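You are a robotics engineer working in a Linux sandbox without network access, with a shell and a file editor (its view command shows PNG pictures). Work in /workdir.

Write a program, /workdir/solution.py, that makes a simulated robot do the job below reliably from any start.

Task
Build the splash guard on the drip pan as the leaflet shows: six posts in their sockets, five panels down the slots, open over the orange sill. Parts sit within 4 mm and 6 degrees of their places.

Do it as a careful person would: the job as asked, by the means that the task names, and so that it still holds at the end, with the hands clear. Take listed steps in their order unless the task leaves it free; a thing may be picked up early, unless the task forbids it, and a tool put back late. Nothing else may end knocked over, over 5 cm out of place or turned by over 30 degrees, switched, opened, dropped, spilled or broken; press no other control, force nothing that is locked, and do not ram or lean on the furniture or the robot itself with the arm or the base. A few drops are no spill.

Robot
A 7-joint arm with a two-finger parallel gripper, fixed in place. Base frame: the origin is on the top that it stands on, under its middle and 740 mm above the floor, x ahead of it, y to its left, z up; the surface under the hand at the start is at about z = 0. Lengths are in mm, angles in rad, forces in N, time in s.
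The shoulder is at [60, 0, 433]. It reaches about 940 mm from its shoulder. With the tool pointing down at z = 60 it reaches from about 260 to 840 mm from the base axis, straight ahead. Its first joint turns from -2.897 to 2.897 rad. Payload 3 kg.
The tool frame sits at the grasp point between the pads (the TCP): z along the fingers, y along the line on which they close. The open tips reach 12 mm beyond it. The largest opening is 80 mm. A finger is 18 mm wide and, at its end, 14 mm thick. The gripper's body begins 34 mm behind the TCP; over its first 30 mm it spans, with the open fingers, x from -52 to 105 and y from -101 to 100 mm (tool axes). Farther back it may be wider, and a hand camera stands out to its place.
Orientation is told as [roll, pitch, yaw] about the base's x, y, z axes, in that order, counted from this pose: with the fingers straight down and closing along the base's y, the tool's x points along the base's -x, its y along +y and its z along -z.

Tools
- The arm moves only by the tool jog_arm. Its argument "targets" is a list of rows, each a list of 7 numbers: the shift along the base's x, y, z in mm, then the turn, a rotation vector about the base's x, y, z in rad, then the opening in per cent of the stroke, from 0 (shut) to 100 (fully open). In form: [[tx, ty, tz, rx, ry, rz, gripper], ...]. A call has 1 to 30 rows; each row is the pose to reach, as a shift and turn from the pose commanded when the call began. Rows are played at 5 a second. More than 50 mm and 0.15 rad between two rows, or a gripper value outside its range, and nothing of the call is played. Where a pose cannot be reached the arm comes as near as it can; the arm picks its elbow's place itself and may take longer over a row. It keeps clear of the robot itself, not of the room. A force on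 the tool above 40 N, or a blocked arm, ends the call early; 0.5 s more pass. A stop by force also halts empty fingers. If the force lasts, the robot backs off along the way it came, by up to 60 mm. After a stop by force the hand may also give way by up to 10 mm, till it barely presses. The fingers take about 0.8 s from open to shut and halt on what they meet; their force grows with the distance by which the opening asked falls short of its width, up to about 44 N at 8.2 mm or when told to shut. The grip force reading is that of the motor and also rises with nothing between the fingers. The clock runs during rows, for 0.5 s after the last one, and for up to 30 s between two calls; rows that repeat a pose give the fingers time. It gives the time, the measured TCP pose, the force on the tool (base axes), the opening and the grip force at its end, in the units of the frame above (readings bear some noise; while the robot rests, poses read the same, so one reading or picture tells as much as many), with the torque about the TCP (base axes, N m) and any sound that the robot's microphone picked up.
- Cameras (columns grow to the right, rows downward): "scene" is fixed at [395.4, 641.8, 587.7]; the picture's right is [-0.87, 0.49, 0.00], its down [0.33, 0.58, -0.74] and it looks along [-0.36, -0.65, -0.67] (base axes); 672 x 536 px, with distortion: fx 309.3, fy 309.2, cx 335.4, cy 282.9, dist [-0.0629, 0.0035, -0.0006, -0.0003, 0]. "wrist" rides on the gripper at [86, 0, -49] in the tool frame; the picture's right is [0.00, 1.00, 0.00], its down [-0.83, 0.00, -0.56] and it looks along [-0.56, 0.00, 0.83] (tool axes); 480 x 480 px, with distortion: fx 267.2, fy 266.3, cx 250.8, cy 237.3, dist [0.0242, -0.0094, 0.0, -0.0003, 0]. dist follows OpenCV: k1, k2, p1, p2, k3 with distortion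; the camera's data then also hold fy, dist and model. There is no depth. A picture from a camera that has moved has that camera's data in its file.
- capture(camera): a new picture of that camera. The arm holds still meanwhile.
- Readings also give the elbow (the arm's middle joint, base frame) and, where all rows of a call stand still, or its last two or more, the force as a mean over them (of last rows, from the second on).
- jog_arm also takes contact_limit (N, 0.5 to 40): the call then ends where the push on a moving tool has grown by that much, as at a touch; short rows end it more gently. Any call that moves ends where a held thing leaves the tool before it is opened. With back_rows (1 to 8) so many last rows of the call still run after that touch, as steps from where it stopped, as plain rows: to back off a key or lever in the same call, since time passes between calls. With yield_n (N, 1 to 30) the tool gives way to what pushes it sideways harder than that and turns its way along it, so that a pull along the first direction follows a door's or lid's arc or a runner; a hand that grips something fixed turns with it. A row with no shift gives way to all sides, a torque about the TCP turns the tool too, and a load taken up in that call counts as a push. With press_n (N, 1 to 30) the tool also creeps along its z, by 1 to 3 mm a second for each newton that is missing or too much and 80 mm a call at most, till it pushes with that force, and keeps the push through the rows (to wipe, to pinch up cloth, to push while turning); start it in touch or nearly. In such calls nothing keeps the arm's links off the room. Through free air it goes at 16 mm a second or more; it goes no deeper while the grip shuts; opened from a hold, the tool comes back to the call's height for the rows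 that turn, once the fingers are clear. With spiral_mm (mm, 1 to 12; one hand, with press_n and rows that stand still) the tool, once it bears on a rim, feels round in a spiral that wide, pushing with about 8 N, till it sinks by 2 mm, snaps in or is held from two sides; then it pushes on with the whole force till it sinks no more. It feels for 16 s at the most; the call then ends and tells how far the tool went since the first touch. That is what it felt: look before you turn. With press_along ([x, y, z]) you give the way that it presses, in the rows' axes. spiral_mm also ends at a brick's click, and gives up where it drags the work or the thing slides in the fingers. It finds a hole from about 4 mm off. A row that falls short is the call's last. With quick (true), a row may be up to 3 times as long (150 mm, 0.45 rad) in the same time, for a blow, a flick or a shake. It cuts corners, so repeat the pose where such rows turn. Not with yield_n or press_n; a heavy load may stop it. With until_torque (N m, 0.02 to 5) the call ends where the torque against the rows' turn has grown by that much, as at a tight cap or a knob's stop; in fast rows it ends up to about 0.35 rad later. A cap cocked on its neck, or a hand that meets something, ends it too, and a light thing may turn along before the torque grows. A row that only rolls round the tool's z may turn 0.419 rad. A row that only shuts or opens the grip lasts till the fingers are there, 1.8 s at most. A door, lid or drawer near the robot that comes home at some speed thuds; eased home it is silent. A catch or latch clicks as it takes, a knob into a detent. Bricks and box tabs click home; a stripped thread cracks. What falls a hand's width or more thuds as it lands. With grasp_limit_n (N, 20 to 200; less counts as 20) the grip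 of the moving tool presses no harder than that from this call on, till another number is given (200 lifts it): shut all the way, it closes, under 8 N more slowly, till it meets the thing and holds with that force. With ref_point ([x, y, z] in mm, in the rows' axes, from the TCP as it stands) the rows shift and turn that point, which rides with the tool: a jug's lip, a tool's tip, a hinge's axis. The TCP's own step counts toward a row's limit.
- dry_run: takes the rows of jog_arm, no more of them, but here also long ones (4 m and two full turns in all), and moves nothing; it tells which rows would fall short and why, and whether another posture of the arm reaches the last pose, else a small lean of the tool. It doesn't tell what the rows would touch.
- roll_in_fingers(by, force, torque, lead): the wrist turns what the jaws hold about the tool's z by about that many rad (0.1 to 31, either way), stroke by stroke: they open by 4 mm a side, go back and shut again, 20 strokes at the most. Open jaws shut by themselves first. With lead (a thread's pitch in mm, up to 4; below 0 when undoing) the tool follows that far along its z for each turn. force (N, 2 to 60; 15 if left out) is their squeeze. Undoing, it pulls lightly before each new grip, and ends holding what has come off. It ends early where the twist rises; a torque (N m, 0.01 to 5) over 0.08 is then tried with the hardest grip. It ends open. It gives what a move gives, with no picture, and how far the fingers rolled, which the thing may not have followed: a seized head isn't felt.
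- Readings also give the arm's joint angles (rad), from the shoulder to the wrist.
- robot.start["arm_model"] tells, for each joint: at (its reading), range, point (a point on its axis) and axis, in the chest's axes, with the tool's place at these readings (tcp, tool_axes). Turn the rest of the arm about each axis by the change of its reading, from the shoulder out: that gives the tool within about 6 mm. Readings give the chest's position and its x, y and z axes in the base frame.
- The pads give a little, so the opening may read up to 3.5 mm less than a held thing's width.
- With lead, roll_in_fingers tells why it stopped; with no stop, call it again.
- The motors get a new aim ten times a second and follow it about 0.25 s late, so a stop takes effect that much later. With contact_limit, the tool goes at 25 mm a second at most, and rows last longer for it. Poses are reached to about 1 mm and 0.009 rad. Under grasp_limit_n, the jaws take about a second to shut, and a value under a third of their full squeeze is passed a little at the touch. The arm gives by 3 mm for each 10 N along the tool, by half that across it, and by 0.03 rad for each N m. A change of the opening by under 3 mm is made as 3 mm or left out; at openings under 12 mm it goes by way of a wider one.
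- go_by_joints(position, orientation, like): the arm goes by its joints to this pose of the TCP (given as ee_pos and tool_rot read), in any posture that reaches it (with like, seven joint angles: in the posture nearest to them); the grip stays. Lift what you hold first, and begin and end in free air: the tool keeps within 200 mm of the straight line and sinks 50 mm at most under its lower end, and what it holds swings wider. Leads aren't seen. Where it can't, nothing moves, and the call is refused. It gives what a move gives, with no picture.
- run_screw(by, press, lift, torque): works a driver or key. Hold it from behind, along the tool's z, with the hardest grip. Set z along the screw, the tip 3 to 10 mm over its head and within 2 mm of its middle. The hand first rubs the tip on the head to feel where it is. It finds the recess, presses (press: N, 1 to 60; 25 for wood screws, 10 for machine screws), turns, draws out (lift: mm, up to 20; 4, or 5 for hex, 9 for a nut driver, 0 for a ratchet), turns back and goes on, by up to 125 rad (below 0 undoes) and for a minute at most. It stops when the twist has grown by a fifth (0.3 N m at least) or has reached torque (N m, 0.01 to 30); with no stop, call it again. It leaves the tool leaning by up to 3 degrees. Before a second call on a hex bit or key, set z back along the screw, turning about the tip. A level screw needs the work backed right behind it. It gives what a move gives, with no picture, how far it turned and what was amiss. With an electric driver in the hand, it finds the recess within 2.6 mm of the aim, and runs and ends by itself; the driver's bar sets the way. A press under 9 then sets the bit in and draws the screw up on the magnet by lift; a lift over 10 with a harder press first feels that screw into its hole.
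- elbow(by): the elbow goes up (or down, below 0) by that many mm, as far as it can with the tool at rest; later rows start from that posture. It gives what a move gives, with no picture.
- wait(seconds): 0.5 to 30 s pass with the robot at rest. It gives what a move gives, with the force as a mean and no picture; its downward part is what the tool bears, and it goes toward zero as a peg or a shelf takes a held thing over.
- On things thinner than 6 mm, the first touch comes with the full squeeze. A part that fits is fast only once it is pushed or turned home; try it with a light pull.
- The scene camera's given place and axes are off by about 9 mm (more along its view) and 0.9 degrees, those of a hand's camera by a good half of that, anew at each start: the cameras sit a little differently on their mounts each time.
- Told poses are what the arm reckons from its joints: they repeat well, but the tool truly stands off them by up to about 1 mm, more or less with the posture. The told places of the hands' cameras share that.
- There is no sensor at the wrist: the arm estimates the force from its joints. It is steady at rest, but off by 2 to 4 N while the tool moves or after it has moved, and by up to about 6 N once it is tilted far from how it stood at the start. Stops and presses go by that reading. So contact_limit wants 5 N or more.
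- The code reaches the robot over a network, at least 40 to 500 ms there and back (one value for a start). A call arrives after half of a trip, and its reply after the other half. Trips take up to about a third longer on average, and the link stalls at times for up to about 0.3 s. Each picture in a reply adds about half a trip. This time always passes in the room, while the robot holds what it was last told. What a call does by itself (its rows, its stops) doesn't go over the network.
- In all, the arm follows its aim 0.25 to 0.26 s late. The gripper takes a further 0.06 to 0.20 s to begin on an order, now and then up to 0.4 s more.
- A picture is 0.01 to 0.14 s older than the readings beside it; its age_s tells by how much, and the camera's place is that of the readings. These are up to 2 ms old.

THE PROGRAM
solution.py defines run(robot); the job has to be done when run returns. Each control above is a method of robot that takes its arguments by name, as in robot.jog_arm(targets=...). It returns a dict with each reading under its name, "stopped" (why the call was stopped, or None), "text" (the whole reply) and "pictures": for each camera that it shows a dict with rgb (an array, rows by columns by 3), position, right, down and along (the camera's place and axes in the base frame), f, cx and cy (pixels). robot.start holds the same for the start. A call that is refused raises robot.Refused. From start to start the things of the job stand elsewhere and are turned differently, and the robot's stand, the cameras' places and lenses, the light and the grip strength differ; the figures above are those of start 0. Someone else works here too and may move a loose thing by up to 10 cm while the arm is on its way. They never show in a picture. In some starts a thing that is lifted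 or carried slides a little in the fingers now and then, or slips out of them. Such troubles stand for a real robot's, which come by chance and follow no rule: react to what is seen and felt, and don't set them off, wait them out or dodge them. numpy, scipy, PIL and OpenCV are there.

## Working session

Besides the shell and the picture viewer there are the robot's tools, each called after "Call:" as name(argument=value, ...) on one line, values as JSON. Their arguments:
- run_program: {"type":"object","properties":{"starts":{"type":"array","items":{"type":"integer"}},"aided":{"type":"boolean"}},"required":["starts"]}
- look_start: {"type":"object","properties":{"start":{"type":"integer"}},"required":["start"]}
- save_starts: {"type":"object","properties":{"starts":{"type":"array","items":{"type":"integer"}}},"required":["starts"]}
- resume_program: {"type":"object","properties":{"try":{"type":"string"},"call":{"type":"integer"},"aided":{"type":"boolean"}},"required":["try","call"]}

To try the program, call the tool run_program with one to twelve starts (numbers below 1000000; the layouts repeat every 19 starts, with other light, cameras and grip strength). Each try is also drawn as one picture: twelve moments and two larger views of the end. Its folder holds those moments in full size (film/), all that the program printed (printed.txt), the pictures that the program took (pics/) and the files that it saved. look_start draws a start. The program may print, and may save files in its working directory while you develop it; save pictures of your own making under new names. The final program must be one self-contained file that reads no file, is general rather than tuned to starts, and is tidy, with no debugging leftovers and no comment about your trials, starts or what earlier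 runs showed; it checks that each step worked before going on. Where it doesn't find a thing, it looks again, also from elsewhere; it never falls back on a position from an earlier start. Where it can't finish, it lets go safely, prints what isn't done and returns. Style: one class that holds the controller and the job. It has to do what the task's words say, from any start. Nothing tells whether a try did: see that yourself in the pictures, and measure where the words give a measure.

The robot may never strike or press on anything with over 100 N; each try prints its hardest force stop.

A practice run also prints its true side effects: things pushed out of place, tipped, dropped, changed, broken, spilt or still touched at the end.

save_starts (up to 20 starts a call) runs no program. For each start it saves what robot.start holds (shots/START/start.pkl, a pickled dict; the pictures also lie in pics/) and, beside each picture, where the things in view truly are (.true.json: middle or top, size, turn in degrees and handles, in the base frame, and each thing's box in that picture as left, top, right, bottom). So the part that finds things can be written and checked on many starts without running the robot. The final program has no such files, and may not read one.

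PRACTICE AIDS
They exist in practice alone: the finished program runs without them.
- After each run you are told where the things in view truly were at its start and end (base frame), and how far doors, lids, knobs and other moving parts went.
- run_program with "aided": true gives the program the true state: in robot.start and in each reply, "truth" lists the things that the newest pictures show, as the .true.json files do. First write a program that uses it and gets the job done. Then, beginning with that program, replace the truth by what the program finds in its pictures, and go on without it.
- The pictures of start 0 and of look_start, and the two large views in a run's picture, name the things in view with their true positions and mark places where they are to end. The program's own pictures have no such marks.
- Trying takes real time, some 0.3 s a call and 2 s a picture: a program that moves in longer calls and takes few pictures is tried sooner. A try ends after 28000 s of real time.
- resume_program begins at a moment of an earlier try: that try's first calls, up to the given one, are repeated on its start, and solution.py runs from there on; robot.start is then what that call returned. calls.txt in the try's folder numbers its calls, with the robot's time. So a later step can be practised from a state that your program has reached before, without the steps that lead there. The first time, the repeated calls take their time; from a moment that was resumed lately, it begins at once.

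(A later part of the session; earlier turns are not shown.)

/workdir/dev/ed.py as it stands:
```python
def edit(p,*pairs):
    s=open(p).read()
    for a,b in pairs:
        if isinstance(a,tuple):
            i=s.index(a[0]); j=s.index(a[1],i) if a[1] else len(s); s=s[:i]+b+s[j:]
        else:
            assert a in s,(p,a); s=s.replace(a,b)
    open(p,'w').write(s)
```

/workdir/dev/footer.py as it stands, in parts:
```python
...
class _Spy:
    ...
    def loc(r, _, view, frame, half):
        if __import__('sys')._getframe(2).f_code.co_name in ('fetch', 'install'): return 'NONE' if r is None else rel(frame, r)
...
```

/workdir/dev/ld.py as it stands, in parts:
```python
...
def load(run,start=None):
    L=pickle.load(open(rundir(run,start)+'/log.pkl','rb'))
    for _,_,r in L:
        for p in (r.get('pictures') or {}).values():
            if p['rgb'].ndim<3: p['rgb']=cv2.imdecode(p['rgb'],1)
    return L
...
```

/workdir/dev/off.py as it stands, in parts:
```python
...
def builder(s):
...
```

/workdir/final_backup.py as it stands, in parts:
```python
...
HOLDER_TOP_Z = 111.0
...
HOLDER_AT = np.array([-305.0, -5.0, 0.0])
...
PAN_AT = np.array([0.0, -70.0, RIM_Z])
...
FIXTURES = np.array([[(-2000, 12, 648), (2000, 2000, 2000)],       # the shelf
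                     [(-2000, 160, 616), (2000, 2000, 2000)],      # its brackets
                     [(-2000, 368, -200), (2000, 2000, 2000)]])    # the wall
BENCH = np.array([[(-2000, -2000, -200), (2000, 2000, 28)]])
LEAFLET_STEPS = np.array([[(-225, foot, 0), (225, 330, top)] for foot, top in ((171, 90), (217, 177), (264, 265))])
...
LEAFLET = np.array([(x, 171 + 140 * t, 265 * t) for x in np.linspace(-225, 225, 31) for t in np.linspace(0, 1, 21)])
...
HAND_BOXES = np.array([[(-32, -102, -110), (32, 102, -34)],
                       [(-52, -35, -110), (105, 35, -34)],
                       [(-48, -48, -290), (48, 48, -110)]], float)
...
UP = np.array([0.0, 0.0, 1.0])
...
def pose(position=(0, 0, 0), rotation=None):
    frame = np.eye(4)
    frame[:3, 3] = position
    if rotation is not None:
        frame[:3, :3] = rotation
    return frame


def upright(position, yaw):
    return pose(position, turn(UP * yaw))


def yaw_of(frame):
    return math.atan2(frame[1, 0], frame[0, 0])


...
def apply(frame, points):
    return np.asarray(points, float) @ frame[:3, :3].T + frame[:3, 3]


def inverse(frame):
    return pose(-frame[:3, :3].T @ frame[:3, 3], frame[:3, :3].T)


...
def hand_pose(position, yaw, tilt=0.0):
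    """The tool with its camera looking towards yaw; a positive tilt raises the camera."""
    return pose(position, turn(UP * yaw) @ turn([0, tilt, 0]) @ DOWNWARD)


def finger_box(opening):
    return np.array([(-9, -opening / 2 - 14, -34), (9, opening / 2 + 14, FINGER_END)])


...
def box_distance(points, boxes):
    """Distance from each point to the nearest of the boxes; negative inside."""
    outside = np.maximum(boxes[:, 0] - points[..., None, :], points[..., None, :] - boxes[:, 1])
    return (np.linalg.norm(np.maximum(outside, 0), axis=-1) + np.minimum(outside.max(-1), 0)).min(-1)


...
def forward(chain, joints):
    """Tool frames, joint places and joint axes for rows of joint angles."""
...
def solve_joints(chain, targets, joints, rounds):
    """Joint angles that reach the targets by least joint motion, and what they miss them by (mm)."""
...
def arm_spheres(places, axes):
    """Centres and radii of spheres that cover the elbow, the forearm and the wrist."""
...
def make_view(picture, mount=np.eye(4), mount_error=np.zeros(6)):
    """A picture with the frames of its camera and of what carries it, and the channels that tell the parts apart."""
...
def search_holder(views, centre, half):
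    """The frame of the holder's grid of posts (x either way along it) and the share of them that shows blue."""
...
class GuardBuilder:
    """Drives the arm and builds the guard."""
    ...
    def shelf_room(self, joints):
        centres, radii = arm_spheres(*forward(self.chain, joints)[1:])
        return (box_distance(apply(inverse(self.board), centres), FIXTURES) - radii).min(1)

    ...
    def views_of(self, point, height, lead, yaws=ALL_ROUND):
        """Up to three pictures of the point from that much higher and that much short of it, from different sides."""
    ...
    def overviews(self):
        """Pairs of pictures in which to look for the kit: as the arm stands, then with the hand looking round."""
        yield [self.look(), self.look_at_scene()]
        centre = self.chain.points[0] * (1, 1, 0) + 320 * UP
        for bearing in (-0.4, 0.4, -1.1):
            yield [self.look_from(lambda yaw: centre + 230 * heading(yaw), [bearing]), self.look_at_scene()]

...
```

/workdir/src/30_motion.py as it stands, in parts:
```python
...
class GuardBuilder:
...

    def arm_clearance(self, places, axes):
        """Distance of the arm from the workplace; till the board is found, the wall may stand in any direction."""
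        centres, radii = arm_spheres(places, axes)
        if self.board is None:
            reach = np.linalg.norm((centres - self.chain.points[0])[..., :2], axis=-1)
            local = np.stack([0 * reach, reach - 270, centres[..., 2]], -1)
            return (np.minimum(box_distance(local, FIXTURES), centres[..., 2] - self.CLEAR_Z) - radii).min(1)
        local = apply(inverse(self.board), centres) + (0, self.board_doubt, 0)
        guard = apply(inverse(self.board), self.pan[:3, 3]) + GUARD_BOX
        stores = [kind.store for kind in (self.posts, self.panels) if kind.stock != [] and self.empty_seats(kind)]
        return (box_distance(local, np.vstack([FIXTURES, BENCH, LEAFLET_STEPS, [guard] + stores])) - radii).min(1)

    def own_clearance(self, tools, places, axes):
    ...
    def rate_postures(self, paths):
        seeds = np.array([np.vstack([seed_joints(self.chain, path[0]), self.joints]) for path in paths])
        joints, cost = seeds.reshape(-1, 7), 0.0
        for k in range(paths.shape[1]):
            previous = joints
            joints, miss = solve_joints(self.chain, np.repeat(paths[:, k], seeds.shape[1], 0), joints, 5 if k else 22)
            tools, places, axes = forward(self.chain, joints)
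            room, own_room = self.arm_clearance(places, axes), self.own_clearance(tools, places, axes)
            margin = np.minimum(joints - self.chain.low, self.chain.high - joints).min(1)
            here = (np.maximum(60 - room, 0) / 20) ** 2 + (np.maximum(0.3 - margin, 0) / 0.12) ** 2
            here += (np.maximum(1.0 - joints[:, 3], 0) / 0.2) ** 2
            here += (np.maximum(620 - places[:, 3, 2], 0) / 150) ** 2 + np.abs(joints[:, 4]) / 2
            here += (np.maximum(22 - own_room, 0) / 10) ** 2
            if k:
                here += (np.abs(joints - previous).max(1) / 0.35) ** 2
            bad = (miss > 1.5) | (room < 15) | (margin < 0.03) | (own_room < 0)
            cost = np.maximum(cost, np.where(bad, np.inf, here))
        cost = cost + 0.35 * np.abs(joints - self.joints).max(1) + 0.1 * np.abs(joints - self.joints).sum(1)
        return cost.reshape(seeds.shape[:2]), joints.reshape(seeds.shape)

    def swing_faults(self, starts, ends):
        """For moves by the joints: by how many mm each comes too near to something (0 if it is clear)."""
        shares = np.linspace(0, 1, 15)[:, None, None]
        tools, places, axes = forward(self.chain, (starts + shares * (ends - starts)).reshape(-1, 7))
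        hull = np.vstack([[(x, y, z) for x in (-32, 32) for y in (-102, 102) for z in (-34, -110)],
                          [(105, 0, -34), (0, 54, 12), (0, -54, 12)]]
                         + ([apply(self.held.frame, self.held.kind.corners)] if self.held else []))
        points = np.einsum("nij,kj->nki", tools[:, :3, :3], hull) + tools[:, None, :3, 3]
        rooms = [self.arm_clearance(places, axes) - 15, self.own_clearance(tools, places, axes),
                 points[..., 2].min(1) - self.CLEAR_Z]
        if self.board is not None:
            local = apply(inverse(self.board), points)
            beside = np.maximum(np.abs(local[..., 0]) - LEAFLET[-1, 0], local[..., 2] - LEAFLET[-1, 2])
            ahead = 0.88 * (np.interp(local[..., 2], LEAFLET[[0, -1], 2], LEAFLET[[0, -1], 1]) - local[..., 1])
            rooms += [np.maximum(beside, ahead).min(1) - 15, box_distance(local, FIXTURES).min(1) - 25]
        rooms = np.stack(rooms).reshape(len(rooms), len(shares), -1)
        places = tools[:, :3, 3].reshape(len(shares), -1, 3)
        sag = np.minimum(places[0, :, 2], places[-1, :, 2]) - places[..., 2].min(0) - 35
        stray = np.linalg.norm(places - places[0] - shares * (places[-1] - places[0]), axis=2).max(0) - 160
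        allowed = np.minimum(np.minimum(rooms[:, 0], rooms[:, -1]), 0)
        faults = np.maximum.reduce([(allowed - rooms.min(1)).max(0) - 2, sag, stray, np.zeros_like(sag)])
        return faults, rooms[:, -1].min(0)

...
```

```bash
cd /workdir; cat dev/sim.py; cat > dev/t_first.py <<'E'
exec(open('/workdir/dev/off.py').read())
import os
cache='/workdir/dev/holders.pkl'; H=pickle.load(open(cache,'rb')) if os.path.exists(cache) else {}
res=[]
for s in sorted(int(x) for x in os.listdir('/workdir/shots')):
    f=f'/workdir/shots/{s}/start.pkl'
    if not os.path.exists(f): continue
    st=pickle.load(open(f,'rb')); true,_,_=builder(s%19)
    b=GuardBuilder(Record(start=st,Refused=KeyError)); true.chain=b.chain
    if s not in H: H[s]=search_holder([make_view(st['pictures']['wrist'],b.mount),make_view(st['pictures']['scene'])],(450,-50),550)
    holder,share=H[s]
    if share<=0.55: print(s,'not seen'); continue
    b.board=holder@upright((0,0,0),np.pi*(holder[:3,3]@holder[:3,1]<0))@pose(-HOLDER_AT); b.board_doubt=40.; b.pan=b.board@pose(PAN_AT)
    b.random=np.random.default_rng(s)
    Q=[b.joints]
    def swing(t,j,splits=3): Q.append(j); b.joints=j; return True
    b.swing=swing; b.look=lambda:1
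    ok=next(b.views_of(apply(b.board,HOLDER_AT+UP*HOLDER_TOP_Z),220,90),0)
    if not ok: print(s,'NO ROUTE'); continue
    path=np.vstack([np.linspace(a,c,40) for a,c in zip(Q,Q[1:])]); r=true.shelf_room(path)
    res.append((round(r.min()),round(r[0]),s,len(Q)-1))
pickle.dump(H,open(cache,'wb'))
print(len(res),'(min,start,s,legs)',sorted(res)[:25]); print('worse than start & <12:',[x for x in res if x[0]<min(x[1]-1,12)], 'legs',np.bincount([x[3] for x in res]))
E
time python3 dev/t_first.py
```

```text
"""kinematic fake robot with perfect perception: python3 dev/sim.py [shift_mm] [starts]"""
exec(open('/workdir/dev/off.py').read())
import time,io,contextlib
from multiprocessing import Pool
class Fake:
    class Refused(Exception): pass
    def __init__(s,b): s.b=b; s.q=b.joints.copy(); s.T=b.tool.copy(); s.w=80; s.legs=0; s.t=0; s.room=999; s.own=999; s.carry=0
    def rep(s,stopped=None):
        T,P,A=forward(s.b.chain,s.q[None]); s.room=min(s.room,s.b.arm_clearance(P,A)[0]); s.own=min(s.own,s.b.own_clearance(T,P,A)[0])
        return {'ee_pos':T[0,:3,3],'tool_rot':Rotation.from_matrix(T[0,:3,:3]@DOWNWARD).as_euler('xyz'),'joint angles':s.q.copy(),'wrist_force':[0,0,0],'gripper_width':s.w,'stopped':stopped}
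    def go_by_joints(s,position,orientation,like):
        s.T=pose(position,Rotation.from_euler('xyz',orientation).as_matrix()@DOWNWARD); q=solve_joints(s.b.chain,s.T[None],np.array([like]),4)[0][0]
        dt=1.2+np.abs(q-s.q).max()/0.6; s.t+=dt; s.carry+=dt*bool(s.b.held); s.legs+=1; s.q=q; return s.rep()
    def jog_arm(s,targets,**o):
        T0=s.b.aim
        for r in targets:
            s.T=pose(T0[:3,3]+r[:3],turn(r[3:6])@T0[:3,:3]); s.q=solve_joints(s.b.chain,s.T[None],s.q[None],4)[0][0]; s.rep(); s.t+=.2
        s.t+=1; s.w=r[6]*.8 if r[6] else (24 if len(s.b.posts.placed)<6 else 3)
        return s.rep()
    def dry_run(s,targets): return {}
def f(a):
    s,shift=a; rng=np.random.default_rng(s+int(shift)); b,posts,panels=builder(s); b.robot=R=Fake(b); b.calibrated=True; b.pan[2,3]=RIM_Z
    if shift: b.pan=b.board@upright(np.r_[rng.uniform(-shift,shift),rng.uniform(-.4*shift,.2*shift),0],0)@inverse(b.board)@b.pan@upright((0,0,0),rng.uniform(-.3,.3))
    G=GuardBuilder; b.look=lambda: Record(tool=b.tool); b.sight_held=lambda v:0; b.track_pan=lambda *a:None
    for k in (b.posts,b.panels): k.locate=lambda v,f,h:f
    def sv(items,centre,h,lead,yaws,rev):
        def g():
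            next(b.views_of(centre,h,lead,*yaws)); return sorted(items,key=b.reach_to,reverse=rev)[len((b.panels if rev else b.posts).placed):]
        return g
    b.survey_holder=sv(posts,apply(b.board,HOLDER_AT+UP*111),220,90,(),False)
    b.survey_rack=sv(panels,apply(b.board,RACK_AT+UP*88),230,110,(yaw_of(b.board)+np.array([-1,1])*np.pi/2,),True)
    b.find_pan=lambda: next(b.views_of(b.pan[:3,3],340,130)); b.press_home=lambda *a:0
    t=time.process_time(); o=io.StringIO()
    with contextlib.redirect_stdout(o): b.build()
    return f'{s:2d}: left {len(b.missing())} legs {R.legs} t {R.t:.0f} carry {R.carry:.0f} room {R.room:.0f} own {R.own:.0f} cpu {time.process_time()-t:.0f} '+o.getvalue().replace('\n','|')[:150]
if __name__=='__main__':
    shift=float(sys.argv[1]) if len(sys.argv)>1 else 0
    with Pool(2) as p: print('\n'.join(p.map(f,[(int(s),shift) for s in (sys.argv[2:] or range(19))],1)))
76 (min,start,s,legs) [(-26, -24, 40, 2), (-23, -14, 11, 2), (-22, -18, 15, 2), (-21, -18, 69, 2), (-20, -20, 45, 2), (-20, -20, 49, 2), (-12, -12, 14, 2), (-12, -12, 19, 2), (-10, -10, 58, 2), (-9, -9, 39, 2), (-4, -4, 68, 2), (2, 3, 71, 2), (4, 4, 67, 2), (15, 15, 2, 2), (15, 15, 73, 2), (17, 17, 74, 2), (18, 18, 21, 2), (19, 19, 20, 2), (19, 21, 33, 2), (25, 25, 12, 2), (27, 27, 46, 2), (27, 53, 31, 1), (29, 29, 8, 2), (30, 46, 63, 1), (31, 31, 75, 2)]
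worse than start & <12: [(-23, -14, 11, 2), (-22, -18, 15, 2), (-26, -24, 40, 2), (-21, -18, 69, 2)] legs [ 0 43 33]
real	0m34.610s
user	0m33.495s
sys	0m0.996s
```

```bash
cd /workdir && cp -r src /tmp/src_v1 && sed -i 's/s.b.arm_clearance(P,A)\[0\]/(getattr(s.b,"arm_clearance",None) or s.b.arm_clearances)(P,A).min()/; s/b.track_pan=lambda \*a:None/b.track_pan=lambda *a:0; b.inspect=lambda:b.find_pan(); b.setbacks=(Setback,)/' dev/sim.py && sed -i 's/^    def dry_run(s,targets): return {}/    def dry_run(s,targets): return {}\n    def elbow(s,by): return s.rep()/' dev/sim.py && time python3 dev/sim.py 0 > /tmp/sim_old.txt 2>&1; cat /tmp/sim_old.txt | cut -c1-150
```

```text
 0: left 0 legs 33 t 320 carry 42 room 28 own 19 cpu 22 The splash guard is built.|
 1: left 0 legs 39 t 339 carry 51 room 22 own 10 cpu 23 The splash guard is built.|
 2: left 0 legs 43 t 343 carry 58 room 10 own 12 cpu 28 The splash guard is built.|
 3: left 0 legs 35 t 322 carry 40 room 28 own 19 cpu 22 The splash guard is built.|
 4: left 0 legs 33 t 323 carry 43 room 26 own 19 cpu 21 The splash guard is built.|
 5: left 0 legs 38 t 343 carry 52 room 21 own 10 cpu 21 The splash guard is built.|
 6: left 0 legs 42 t 345 carry 55 room 13 own 11 cpu 27 The splash guard is built.|
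 7: left 0 legs 39 t 339 carry 51 room 28 own 19 cpu 21 The splash guard is built.|
 8: left 0 legs 34 t 326 carry 40 room 15 own 5 cpu 27 The splash guard is built.|
 9: left 0 legs 28 t 312 carry 36 room 15 own 6 cpu 26 The splash guard is built.|
10: left 0 legs 36 t 335 carry 47 room 27 own 10 cpu 20 The splash guard is built.|
11: left 0 legs 34 t 321 carry 40 room 16 own 6 cpu 26 The splash guard is built.|
12: left 0 legs 37 t 328 carry 46 room 15 own 10 cpu 26 The splash guard is built.|
13: left 0 legs 33 t 321 carry 37 room 15 own 5 cpu 26 The splash guard is built.|
14: left 0 legs 39 t 335 carry 48 room 22 own 3 cpu 27 The splash guard is built.|
15: left 0 legs 35 t 321 carry 39 room 15 own 5 cpu 27 The splash guard is built.|
16: left 0 legs 35 t 326 carry 43 room 28 own 19 cpu 20 The splash guard is built.|
17: left 0 legs 32 t 325 carry 39 room 15 own 5 cpu 27 The splash guard is built.|
18: left 0 legs 32 t 313 carry 38 room 30 own 16 cpu 21 The splash guard is built.|
real	3m54.459s
user	7m26.179s
sys	0m11.760s
```

```bash
cd /workdir && cat > /tmp/e.py <<'E'
exec(open('/workdir/dev/ed.py').read())
edit('/workdir/src/30_motion.py',
('''    def arm_clearance(self, places, axes):
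        """Distance of the arm from the workplace; till the board is found, the wall may stand in any direction."""
''','''    def arm_clearances(self, places, axes):
        """Distances of the arm's spheres from the workplace.

        Till the board is found, the wall may stand in any direction; while it is in doubt, it may also be nearer.
        """
'''),
("            return (np.minimum(box_distance(local, FIXTURES), centres[..., 2] - self.CLEAR_Z) - radii).min(1)\n        local = apply(inverse(self.board), centres) + (0, self.board_doubt, 0)\n",
 "            return np.minimum(box_distance(local, FIXTURES), centres[..., 2] - self.CLEAR_Z) - radii\n        local = apply(inverse(self.board), centres)\n"),
("        return (box_distance(local, np.vstack([FIXTURES, BENCH, LEAFLET_STEPS, [guard] + stores])) - radii).min(1)\n",
 "        boxes = np.vstack([FIXTURES, BENCH, LEAFLET_STEPS, [guard] + stores])\n        return np.hstack([box_distance(local + (0, doubt, 0), boxes) - radii for doubt in {0.0, self.board_doubt}])\n"),
("room, own_room = self.arm_clearance(places, axes),","room, own_room = self.arm_clearances(places, axes).min(1),"),
('''        """For moves by the joints: by how many mm each comes too near to something (0 if it is clear)."""
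''','''        """For moves by the joints: by how many mm each comes too near to something, and the room at its end.

        Where room is short at either end of a move, it has to grow steadily from there till it suffices.
        """
'''),
("rooms = [self.arm_clearance(places, axes) - 15,","rooms = [*self.arm_clearances(places, axes).T - 15,"),
('''        allowed = np.minimum(np.minimum(rooms[:, 0], rooms[:, -1]), 0)
        faults = np.maximum.reduce([(allowed - rooms.min(1)).max(0) - 2, sag, stray, np.zeros_like(sag)])
''','''        gained = np.minimum(np.maximum.accumulate(rooms, 1), np.maximum.accumulate(rooms[:, ::-1], 1)[:, ::-1])
        faults = np.maximum.reduce([(np.minimum(gained, 0) - rooms).max((0, 1)) - 2, sag, stray, np.zeros_like(sag)])
'''))
E
python3 /tmp/e.py; python3 dev/wrap.py; grep -n "arm_clearance" src/*.py | cut -c1-120; time python3 dev/t_first.py; python3 dev/sim.py 0 2>&1 | cut -c1-150
```

```text
src/30_motion.py:112:    def arm_clearances(self, places, axes):
src/30_motion.py:157:            room, own_room = self.arm_clearances(places, axes).min(1), self.own_clearance(tools, pl
src/30_motion.py:181:        rooms = [*self.arm_clearances(places, axes).T - 15, self.own_clearance(tools, places, axes)
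76 (min,start,s,legs) [(-24, -24, 40, 2), (-20, -20, 45, 2), (-20, -20, 49, 2), (-18, -18, 15, 3), (-18, -18, 69, 3), (-14, -14, 11, 3), (-12, -12, 14, 2), (-12, -12, 19, 2), (-10, -10, 58, 2), (-9, -9, 39, 2), (-4, -4, 68, 3), (3, 3, 71, 2), (4, 4, 67, 2), (15, 15, 2, 2), (15, 15, 73, 2), (17, 17, 74, 2), (18, 18, 21, 2), (19, 19, 20, 2), (21, 21, 33, 2), (25, 25, 12, 2), (27, 27, 46, 2), (27, 53, 31, 1), (29, 29, 8, 2), (30, 46, 63, 1), (31, 31, 75, 2)]
worse than start & <12: [] legs [ 0 43 29  4]
 0: left 0 legs 33 t 320 carry 42 room 28 own 19 cpu 20 The splash guard is built.|
 1: left 0 legs 39 t 339 carry 51 room 22 own 10 cpu 22 The splash guard is built.|
 2: left 0 legs 43 t 343 carry 58 room 10 own 12 cpu 25 The splash guard is built.|
 3: left 0 legs 35 t 322 carry 40 room 28 own 19 cpu 19 The splash guard is built.|
 4: left 0 legs 33 t 323 carry 43 room 26 own 19 cpu 20 The splash guard is built.|
 5: left 0 legs 38 t 343 carry 52 room 21 own 10 cpu 19 The splash guard is built.|
 6: left 0 legs 42 t 345 carry 55 room 13 own 11 cpu 25 The splash guard is built.|
 7: left 0 legs 39 t 339 carry 51 room 28 own 19 cpu 20 The splash guard is built.|
 8: left 0 legs 34 t 326 carry 40 room 15 own 5 cpu 25 The splash guard is built.|
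 9: left 0 legs 28 t 312 carry 36 room 15 own 6 cpu 25 The splash guard is built.|
10: left 0 legs 36 t 335 carry 47 room 27 own 10 cpu 19 The splash guard is built.|
11: left 0 legs 34 t 321 carry 40 room 16 own 6 cpu 25 The splash guard is built.|
12: left 0 legs 37 t 328 carry 46 room 15 own 10 cpu 25 The splash guard is built.|
13: left 0 legs 33 t 321 carry 37 room 15 own 5 cpu 25 The splash guard is built.|
14: left 0 legs 39 t 335 carry 48 room 22 own 3 cpu 25 The splash guard is built.|
15: left 0 legs 35 t 321 carry 39 room 15 own 5 cpu 26 The splash guard is built.|
16: left 0 legs 35 t 326 carry 43 room 28 own 19 cpu 19 The splash guard is built.|
17: left 0 legs 32 t 325 carry 39 room 15 own 5 cpu 26 The splash guard is built.|
18: left 0 legs 32 t 313 carry 38 room 30 own 16 cpu 20 The splash guard is built.|
real	0m21.593s
user	0m20.797s
sys	0m0.784s
```

```bash
cd /workdir && cat > /tmp/a.py <<'E'
exec(open('/workdir/dev/off.py').read())
H=pickle.load(open('/workdir/dev/holders.pkl','rb')); rows=[]; E=[]
for s in sorted(H,key=lambda s:(s%19,s)):
    st=pickle.load(open(f'/workdir/shots/{s}/start.pkl','rb')); true,_,_=builder(s%19)
    b=GuardBuilder(Record(start=st,Refused=KeyError))
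    T,P,A=forward(b.chain,b.joints[None]); C,R=arm_spheres(P,A); loc=apply(inverse(true.board),C)[0]; D=box_distance(loc,FIXTURES)-R; k=D.argmin()
    holder=H[s][0]; est=holder@upright((0,0,0),np.pi*(holder[:3,3]@holder[:3,1]<0))@pose(-HOLDER_AT)
    e=apply(inverse(est),C[0,k])-loc[k]; E.append(np.r_[e[:2],np.degrees(yaw_of(inverse(true.board)@est))])
    rows.append(np.r_[st['ee_pos'],st['tool_rot']])
    if D[k]<16: print(s,s%19,st['ee_pos'],apply(inverse(true.board),st['ee_pos']).round(),k,loc[k].round(),D.round()[4:],e.round())
rows=np.array(rows); print(rows.min(0),rows.max(0)); E=np.array(E); print(E.mean(0),E.std(0),E.min(0),E.max(0))
E
python3 /tmp/a.py
```

```text
19 0 [234.0, -463.7, 268.8] [199. 149. 269.] 6 [239. -45. 625.] [ 60.  21. -12.  39. 110. 103.  58.] [8. 4. 0.]
39 1 [271.9, -459.9, 336.7] [ 61. 145. 337.] 10 [ 61. 145. 567.] [96. 50.  6. -4. 42. 38. -9.] [  7. -21.  -0.]
58 1 [129.8, -461.4, 271.5] [203. 146. 272.] 6 [202. -49. 630.] [ 72.  32. -10.  34. 107. 103.  55.] [-6. -2.  0.]
2 2 [313.9, -292.7, 285.1] [218. 114. 285.] 6 [175. -77. 643.] [107.  67.  15.  26.  94.  90.  51.] [7. 3. 0.]
40 2 [397.9, -278.2, 291.3] [148. 163. 291.] 6 [138. -38. 645.] [ 66.  24. -24.  15.  88.  79.  35.] [ 3. -1.  0.]
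45 7 [186.9, -484.8, 338.8] [246. 170. 339.] 7 [213.  -0. 610.] [ 91.  41. -10. -20.  40.  36. -13.] [2. 4. 0.]
67 10 [315.1, -383.8, 354.7] [ 68.  69. 355.] 10 [ 68.  69. 584.] [152. 109.  73.  58.  43.  22.   4.] [-14.  -8.   0.]
11 11 [437.3, -210.9, 257.0] [273. 143. 257.] 6 [294. -42. 622.] [ 51.  16. -14.  45. 122. 117.  70.] [2. 3. 0.]
49 11 [506.7, -153.7, 285.7] [183. 152. 286.] 6 [243. -41. 639.] [ 52.  14. -20.  24.  93.  85.  40.] [6. 8. 0.]
68 11 [423.6, -236.5, 319.8] [300. 151. 320.] 7 [258. -12. 597.] [94. 48. -1. -4. 59. 55.  6.] [-7. -5.  0.]
69 12 [430.4, -224.2, 254.2] [287. 148. 254.] 6 [301. -36. 620.] [ 46.  11. -18.  47. 125. 117.  73.] [-7.  3.  0.]
14 14 [440.0, -203.3, 265.5] [166. 140. 266.] 6 [191. -47. 628.] [ 58.  22. -12.  39. 113. 110.  62.] [ -0. -14.   0.]
71 14 [458.7, -158.6, 268.8] [121. 122. 269.] 6 [168. -63. 631.] [ 69.  34.   3.  44. 110. 106.  63.] [-7. -9. -0.]
15 15 [426.0, -231.7, 269.0] [295. 150. 269.] 6 [308. -41. 630.] [ 57.  20. -18.  34. 110. 104.  57.] [ 2. -5.  0.]
73 16 [267.7, -356.6, 343.3] [165.  42. 343.] 10 [165.  42. 573.] [183. 140. 101.  86.  69.  42.  15.] [8. 4. 0.]
[  99.7  -484.8   251.1    -0.     -0.     -0.01] [558.9  420.7  354.7    0.     0.     0.01]
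[ 1.81 -2.5   0.24] [10.38 11.4   0.94] [-25.   -45.29  -3.  ] [38. 28.  3.]
```

```bash
cd /workdir && cat > dev/t_first2.py <<'E'
exec(open('/workdir/dev/off.py').read())
from multiprocessing import Pool
def f(s):
    rng=np.random.default_rng(s); true,posts,_=builder(s%19); b,_,_=builder(s%19)
    def per(Q):
        T,P,A=forward(b.chain,Q); C,R=arm_spheres(P,A); return box_distance(apply(inverse(true.board),C),FIXTURES)-R,T
    while True:
        p=rng.uniform((100,-490,250),(570,430,357)); loc=apply(inverse(true.board),p)
        if not 400<np.hypot(*p[:2])<570 or loc[1]>172 or (s%4 and loc[1]<40): continue
        a=math.atan2(p[1],p[0]-60); q,m=solve_joints(b.chain,hand_pose(p,0)[None],np.array([[a,-.1,0,2.6,0,.65,a]]),20)
        D,T=per(q)
        if m[0]<1 and D.min()>-25 and D[0,10]>-13: break
    b.joints=q[0]; b.tool=b.aim=T[0]
    b.board=true.board@pose(HOLDER_AT)@upright(np.r_[rng.normal(0,12,2),0],np.radians(rng.normal(0,1)))@pose(-HOLDER_AT); b.board_doubt=40.; b.pan=b.board@pose(PAN_AT)
    Q=[b.joints]
    def swing(t,j,splits=3): Q.append(j); b.joints=j; return True
    b.swing=swing; b.look=lambda:1
    for tries in range(4):
        if next(b.views_of(apply(b.board,HOLDER_AT+UP*HOLDER_TOP_Z),220,90),0): break
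    else: return s,'NO ROUTE',loc.round(),D.round()
    D,T=per(np.vstack([np.linspace(a,c,40) for a,c in zip(Q,Q[1:])]))
    worse=(np.minimum(D[0],8)-D.min(0)); k=worse.argmax()
    leaf=min(box_distance(apply(inverse(t)@true.board,LEAFLET),np.vstack([HAND_BOXES,[finger_box(80)]])).min() for t in T)
    if worse[k]>1.5 or leaf<12 or tries or len(Q)>5: return s,'tries',tries,'legs',len(Q)-1,'sphere',int(k),round(D[0,k]),round(D[:,k].min()),'leaflet',round(leaf)
with Pool(2) as p:
    r=[x for x in p.map(f,range(int(sys.argv[1])),4) if x]
print(len(r)); [print(x) for x in r[:40]]
E
time python3 dev/t_first2.py 600
```

```text
11
(71, 'tries', 0, 'legs', 3, 'sphere', 6, -1, -3, 'leaflet', 101)
(126, 'tries', 0, 'legs', 4, 'sphere', 10, 9, 3, 'leaflet', 157)
(293, 'tries', 0, 'legs', 5, 'sphere', 6, 0, 0, 'leaflet', 169)
(297, 'tries', 0, 'legs', 5, 'sphere', 6, -7, -7, 'leaflet', 153)
(413, 'tries', 0, 'legs', 5, 'sphere', 6, 10, 9, 'leaflet', 171)
(414, 'tries', 0, 'legs', 5, 'sphere', 6, -23, -23, 'leaflet', 139)
(430, 'tries', 0, 'legs', 5, 'sphere', 6, -7, -7, 'leaflet', 137)
(451, 'tries', 0, 'legs', 3, 'sphere', 10, 1, -1, 'leaflet', 139)
(454, 'tries', 0, 'legs', 5, 'sphere', 6, -10, -10, 'leaflet', 139)
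(464, 'tries', 0, 'legs', 5, 'sphere', 6, -24, -24, 'leaflet', 137)
(470, 'tries', 0, 'legs', 3, 'sphere', 10, 8, 4, 'leaflet', 130)
real	2m16.381s
user	4m18.829s
sys	0m9.645s
```

```bash
cd /workdir && python3 - <<'E'
s=open('/workdir/dev/t_first2.py').read()
s=s.replace("        if next(b.views_of(apply(b.board,HOLDER_AT+UP*HOLDER_TOP_Z),220,90),0): break\n","""        b.board=b.board_doubt=None; b.look_at_scene=lambda:1
        try: list(b.overviews()); break
        except OutOfReach: pass
""").replace("len(Q)>5","len(Q)>8")
open('/workdir/dev/t_first3.py','w').write(s)
E
time python3 dev/t_first3.py 200
```

```text
0
real	0m8.511s
user	0m16.345s
sys	0m0.207s
```

```bash
cd /workdir && cat src/*.py > solution.py && cp solution.py final_backup.py && python3 -c "import ast;ast.parse(open('solution.py').read())"
```

```text
(no output)
```

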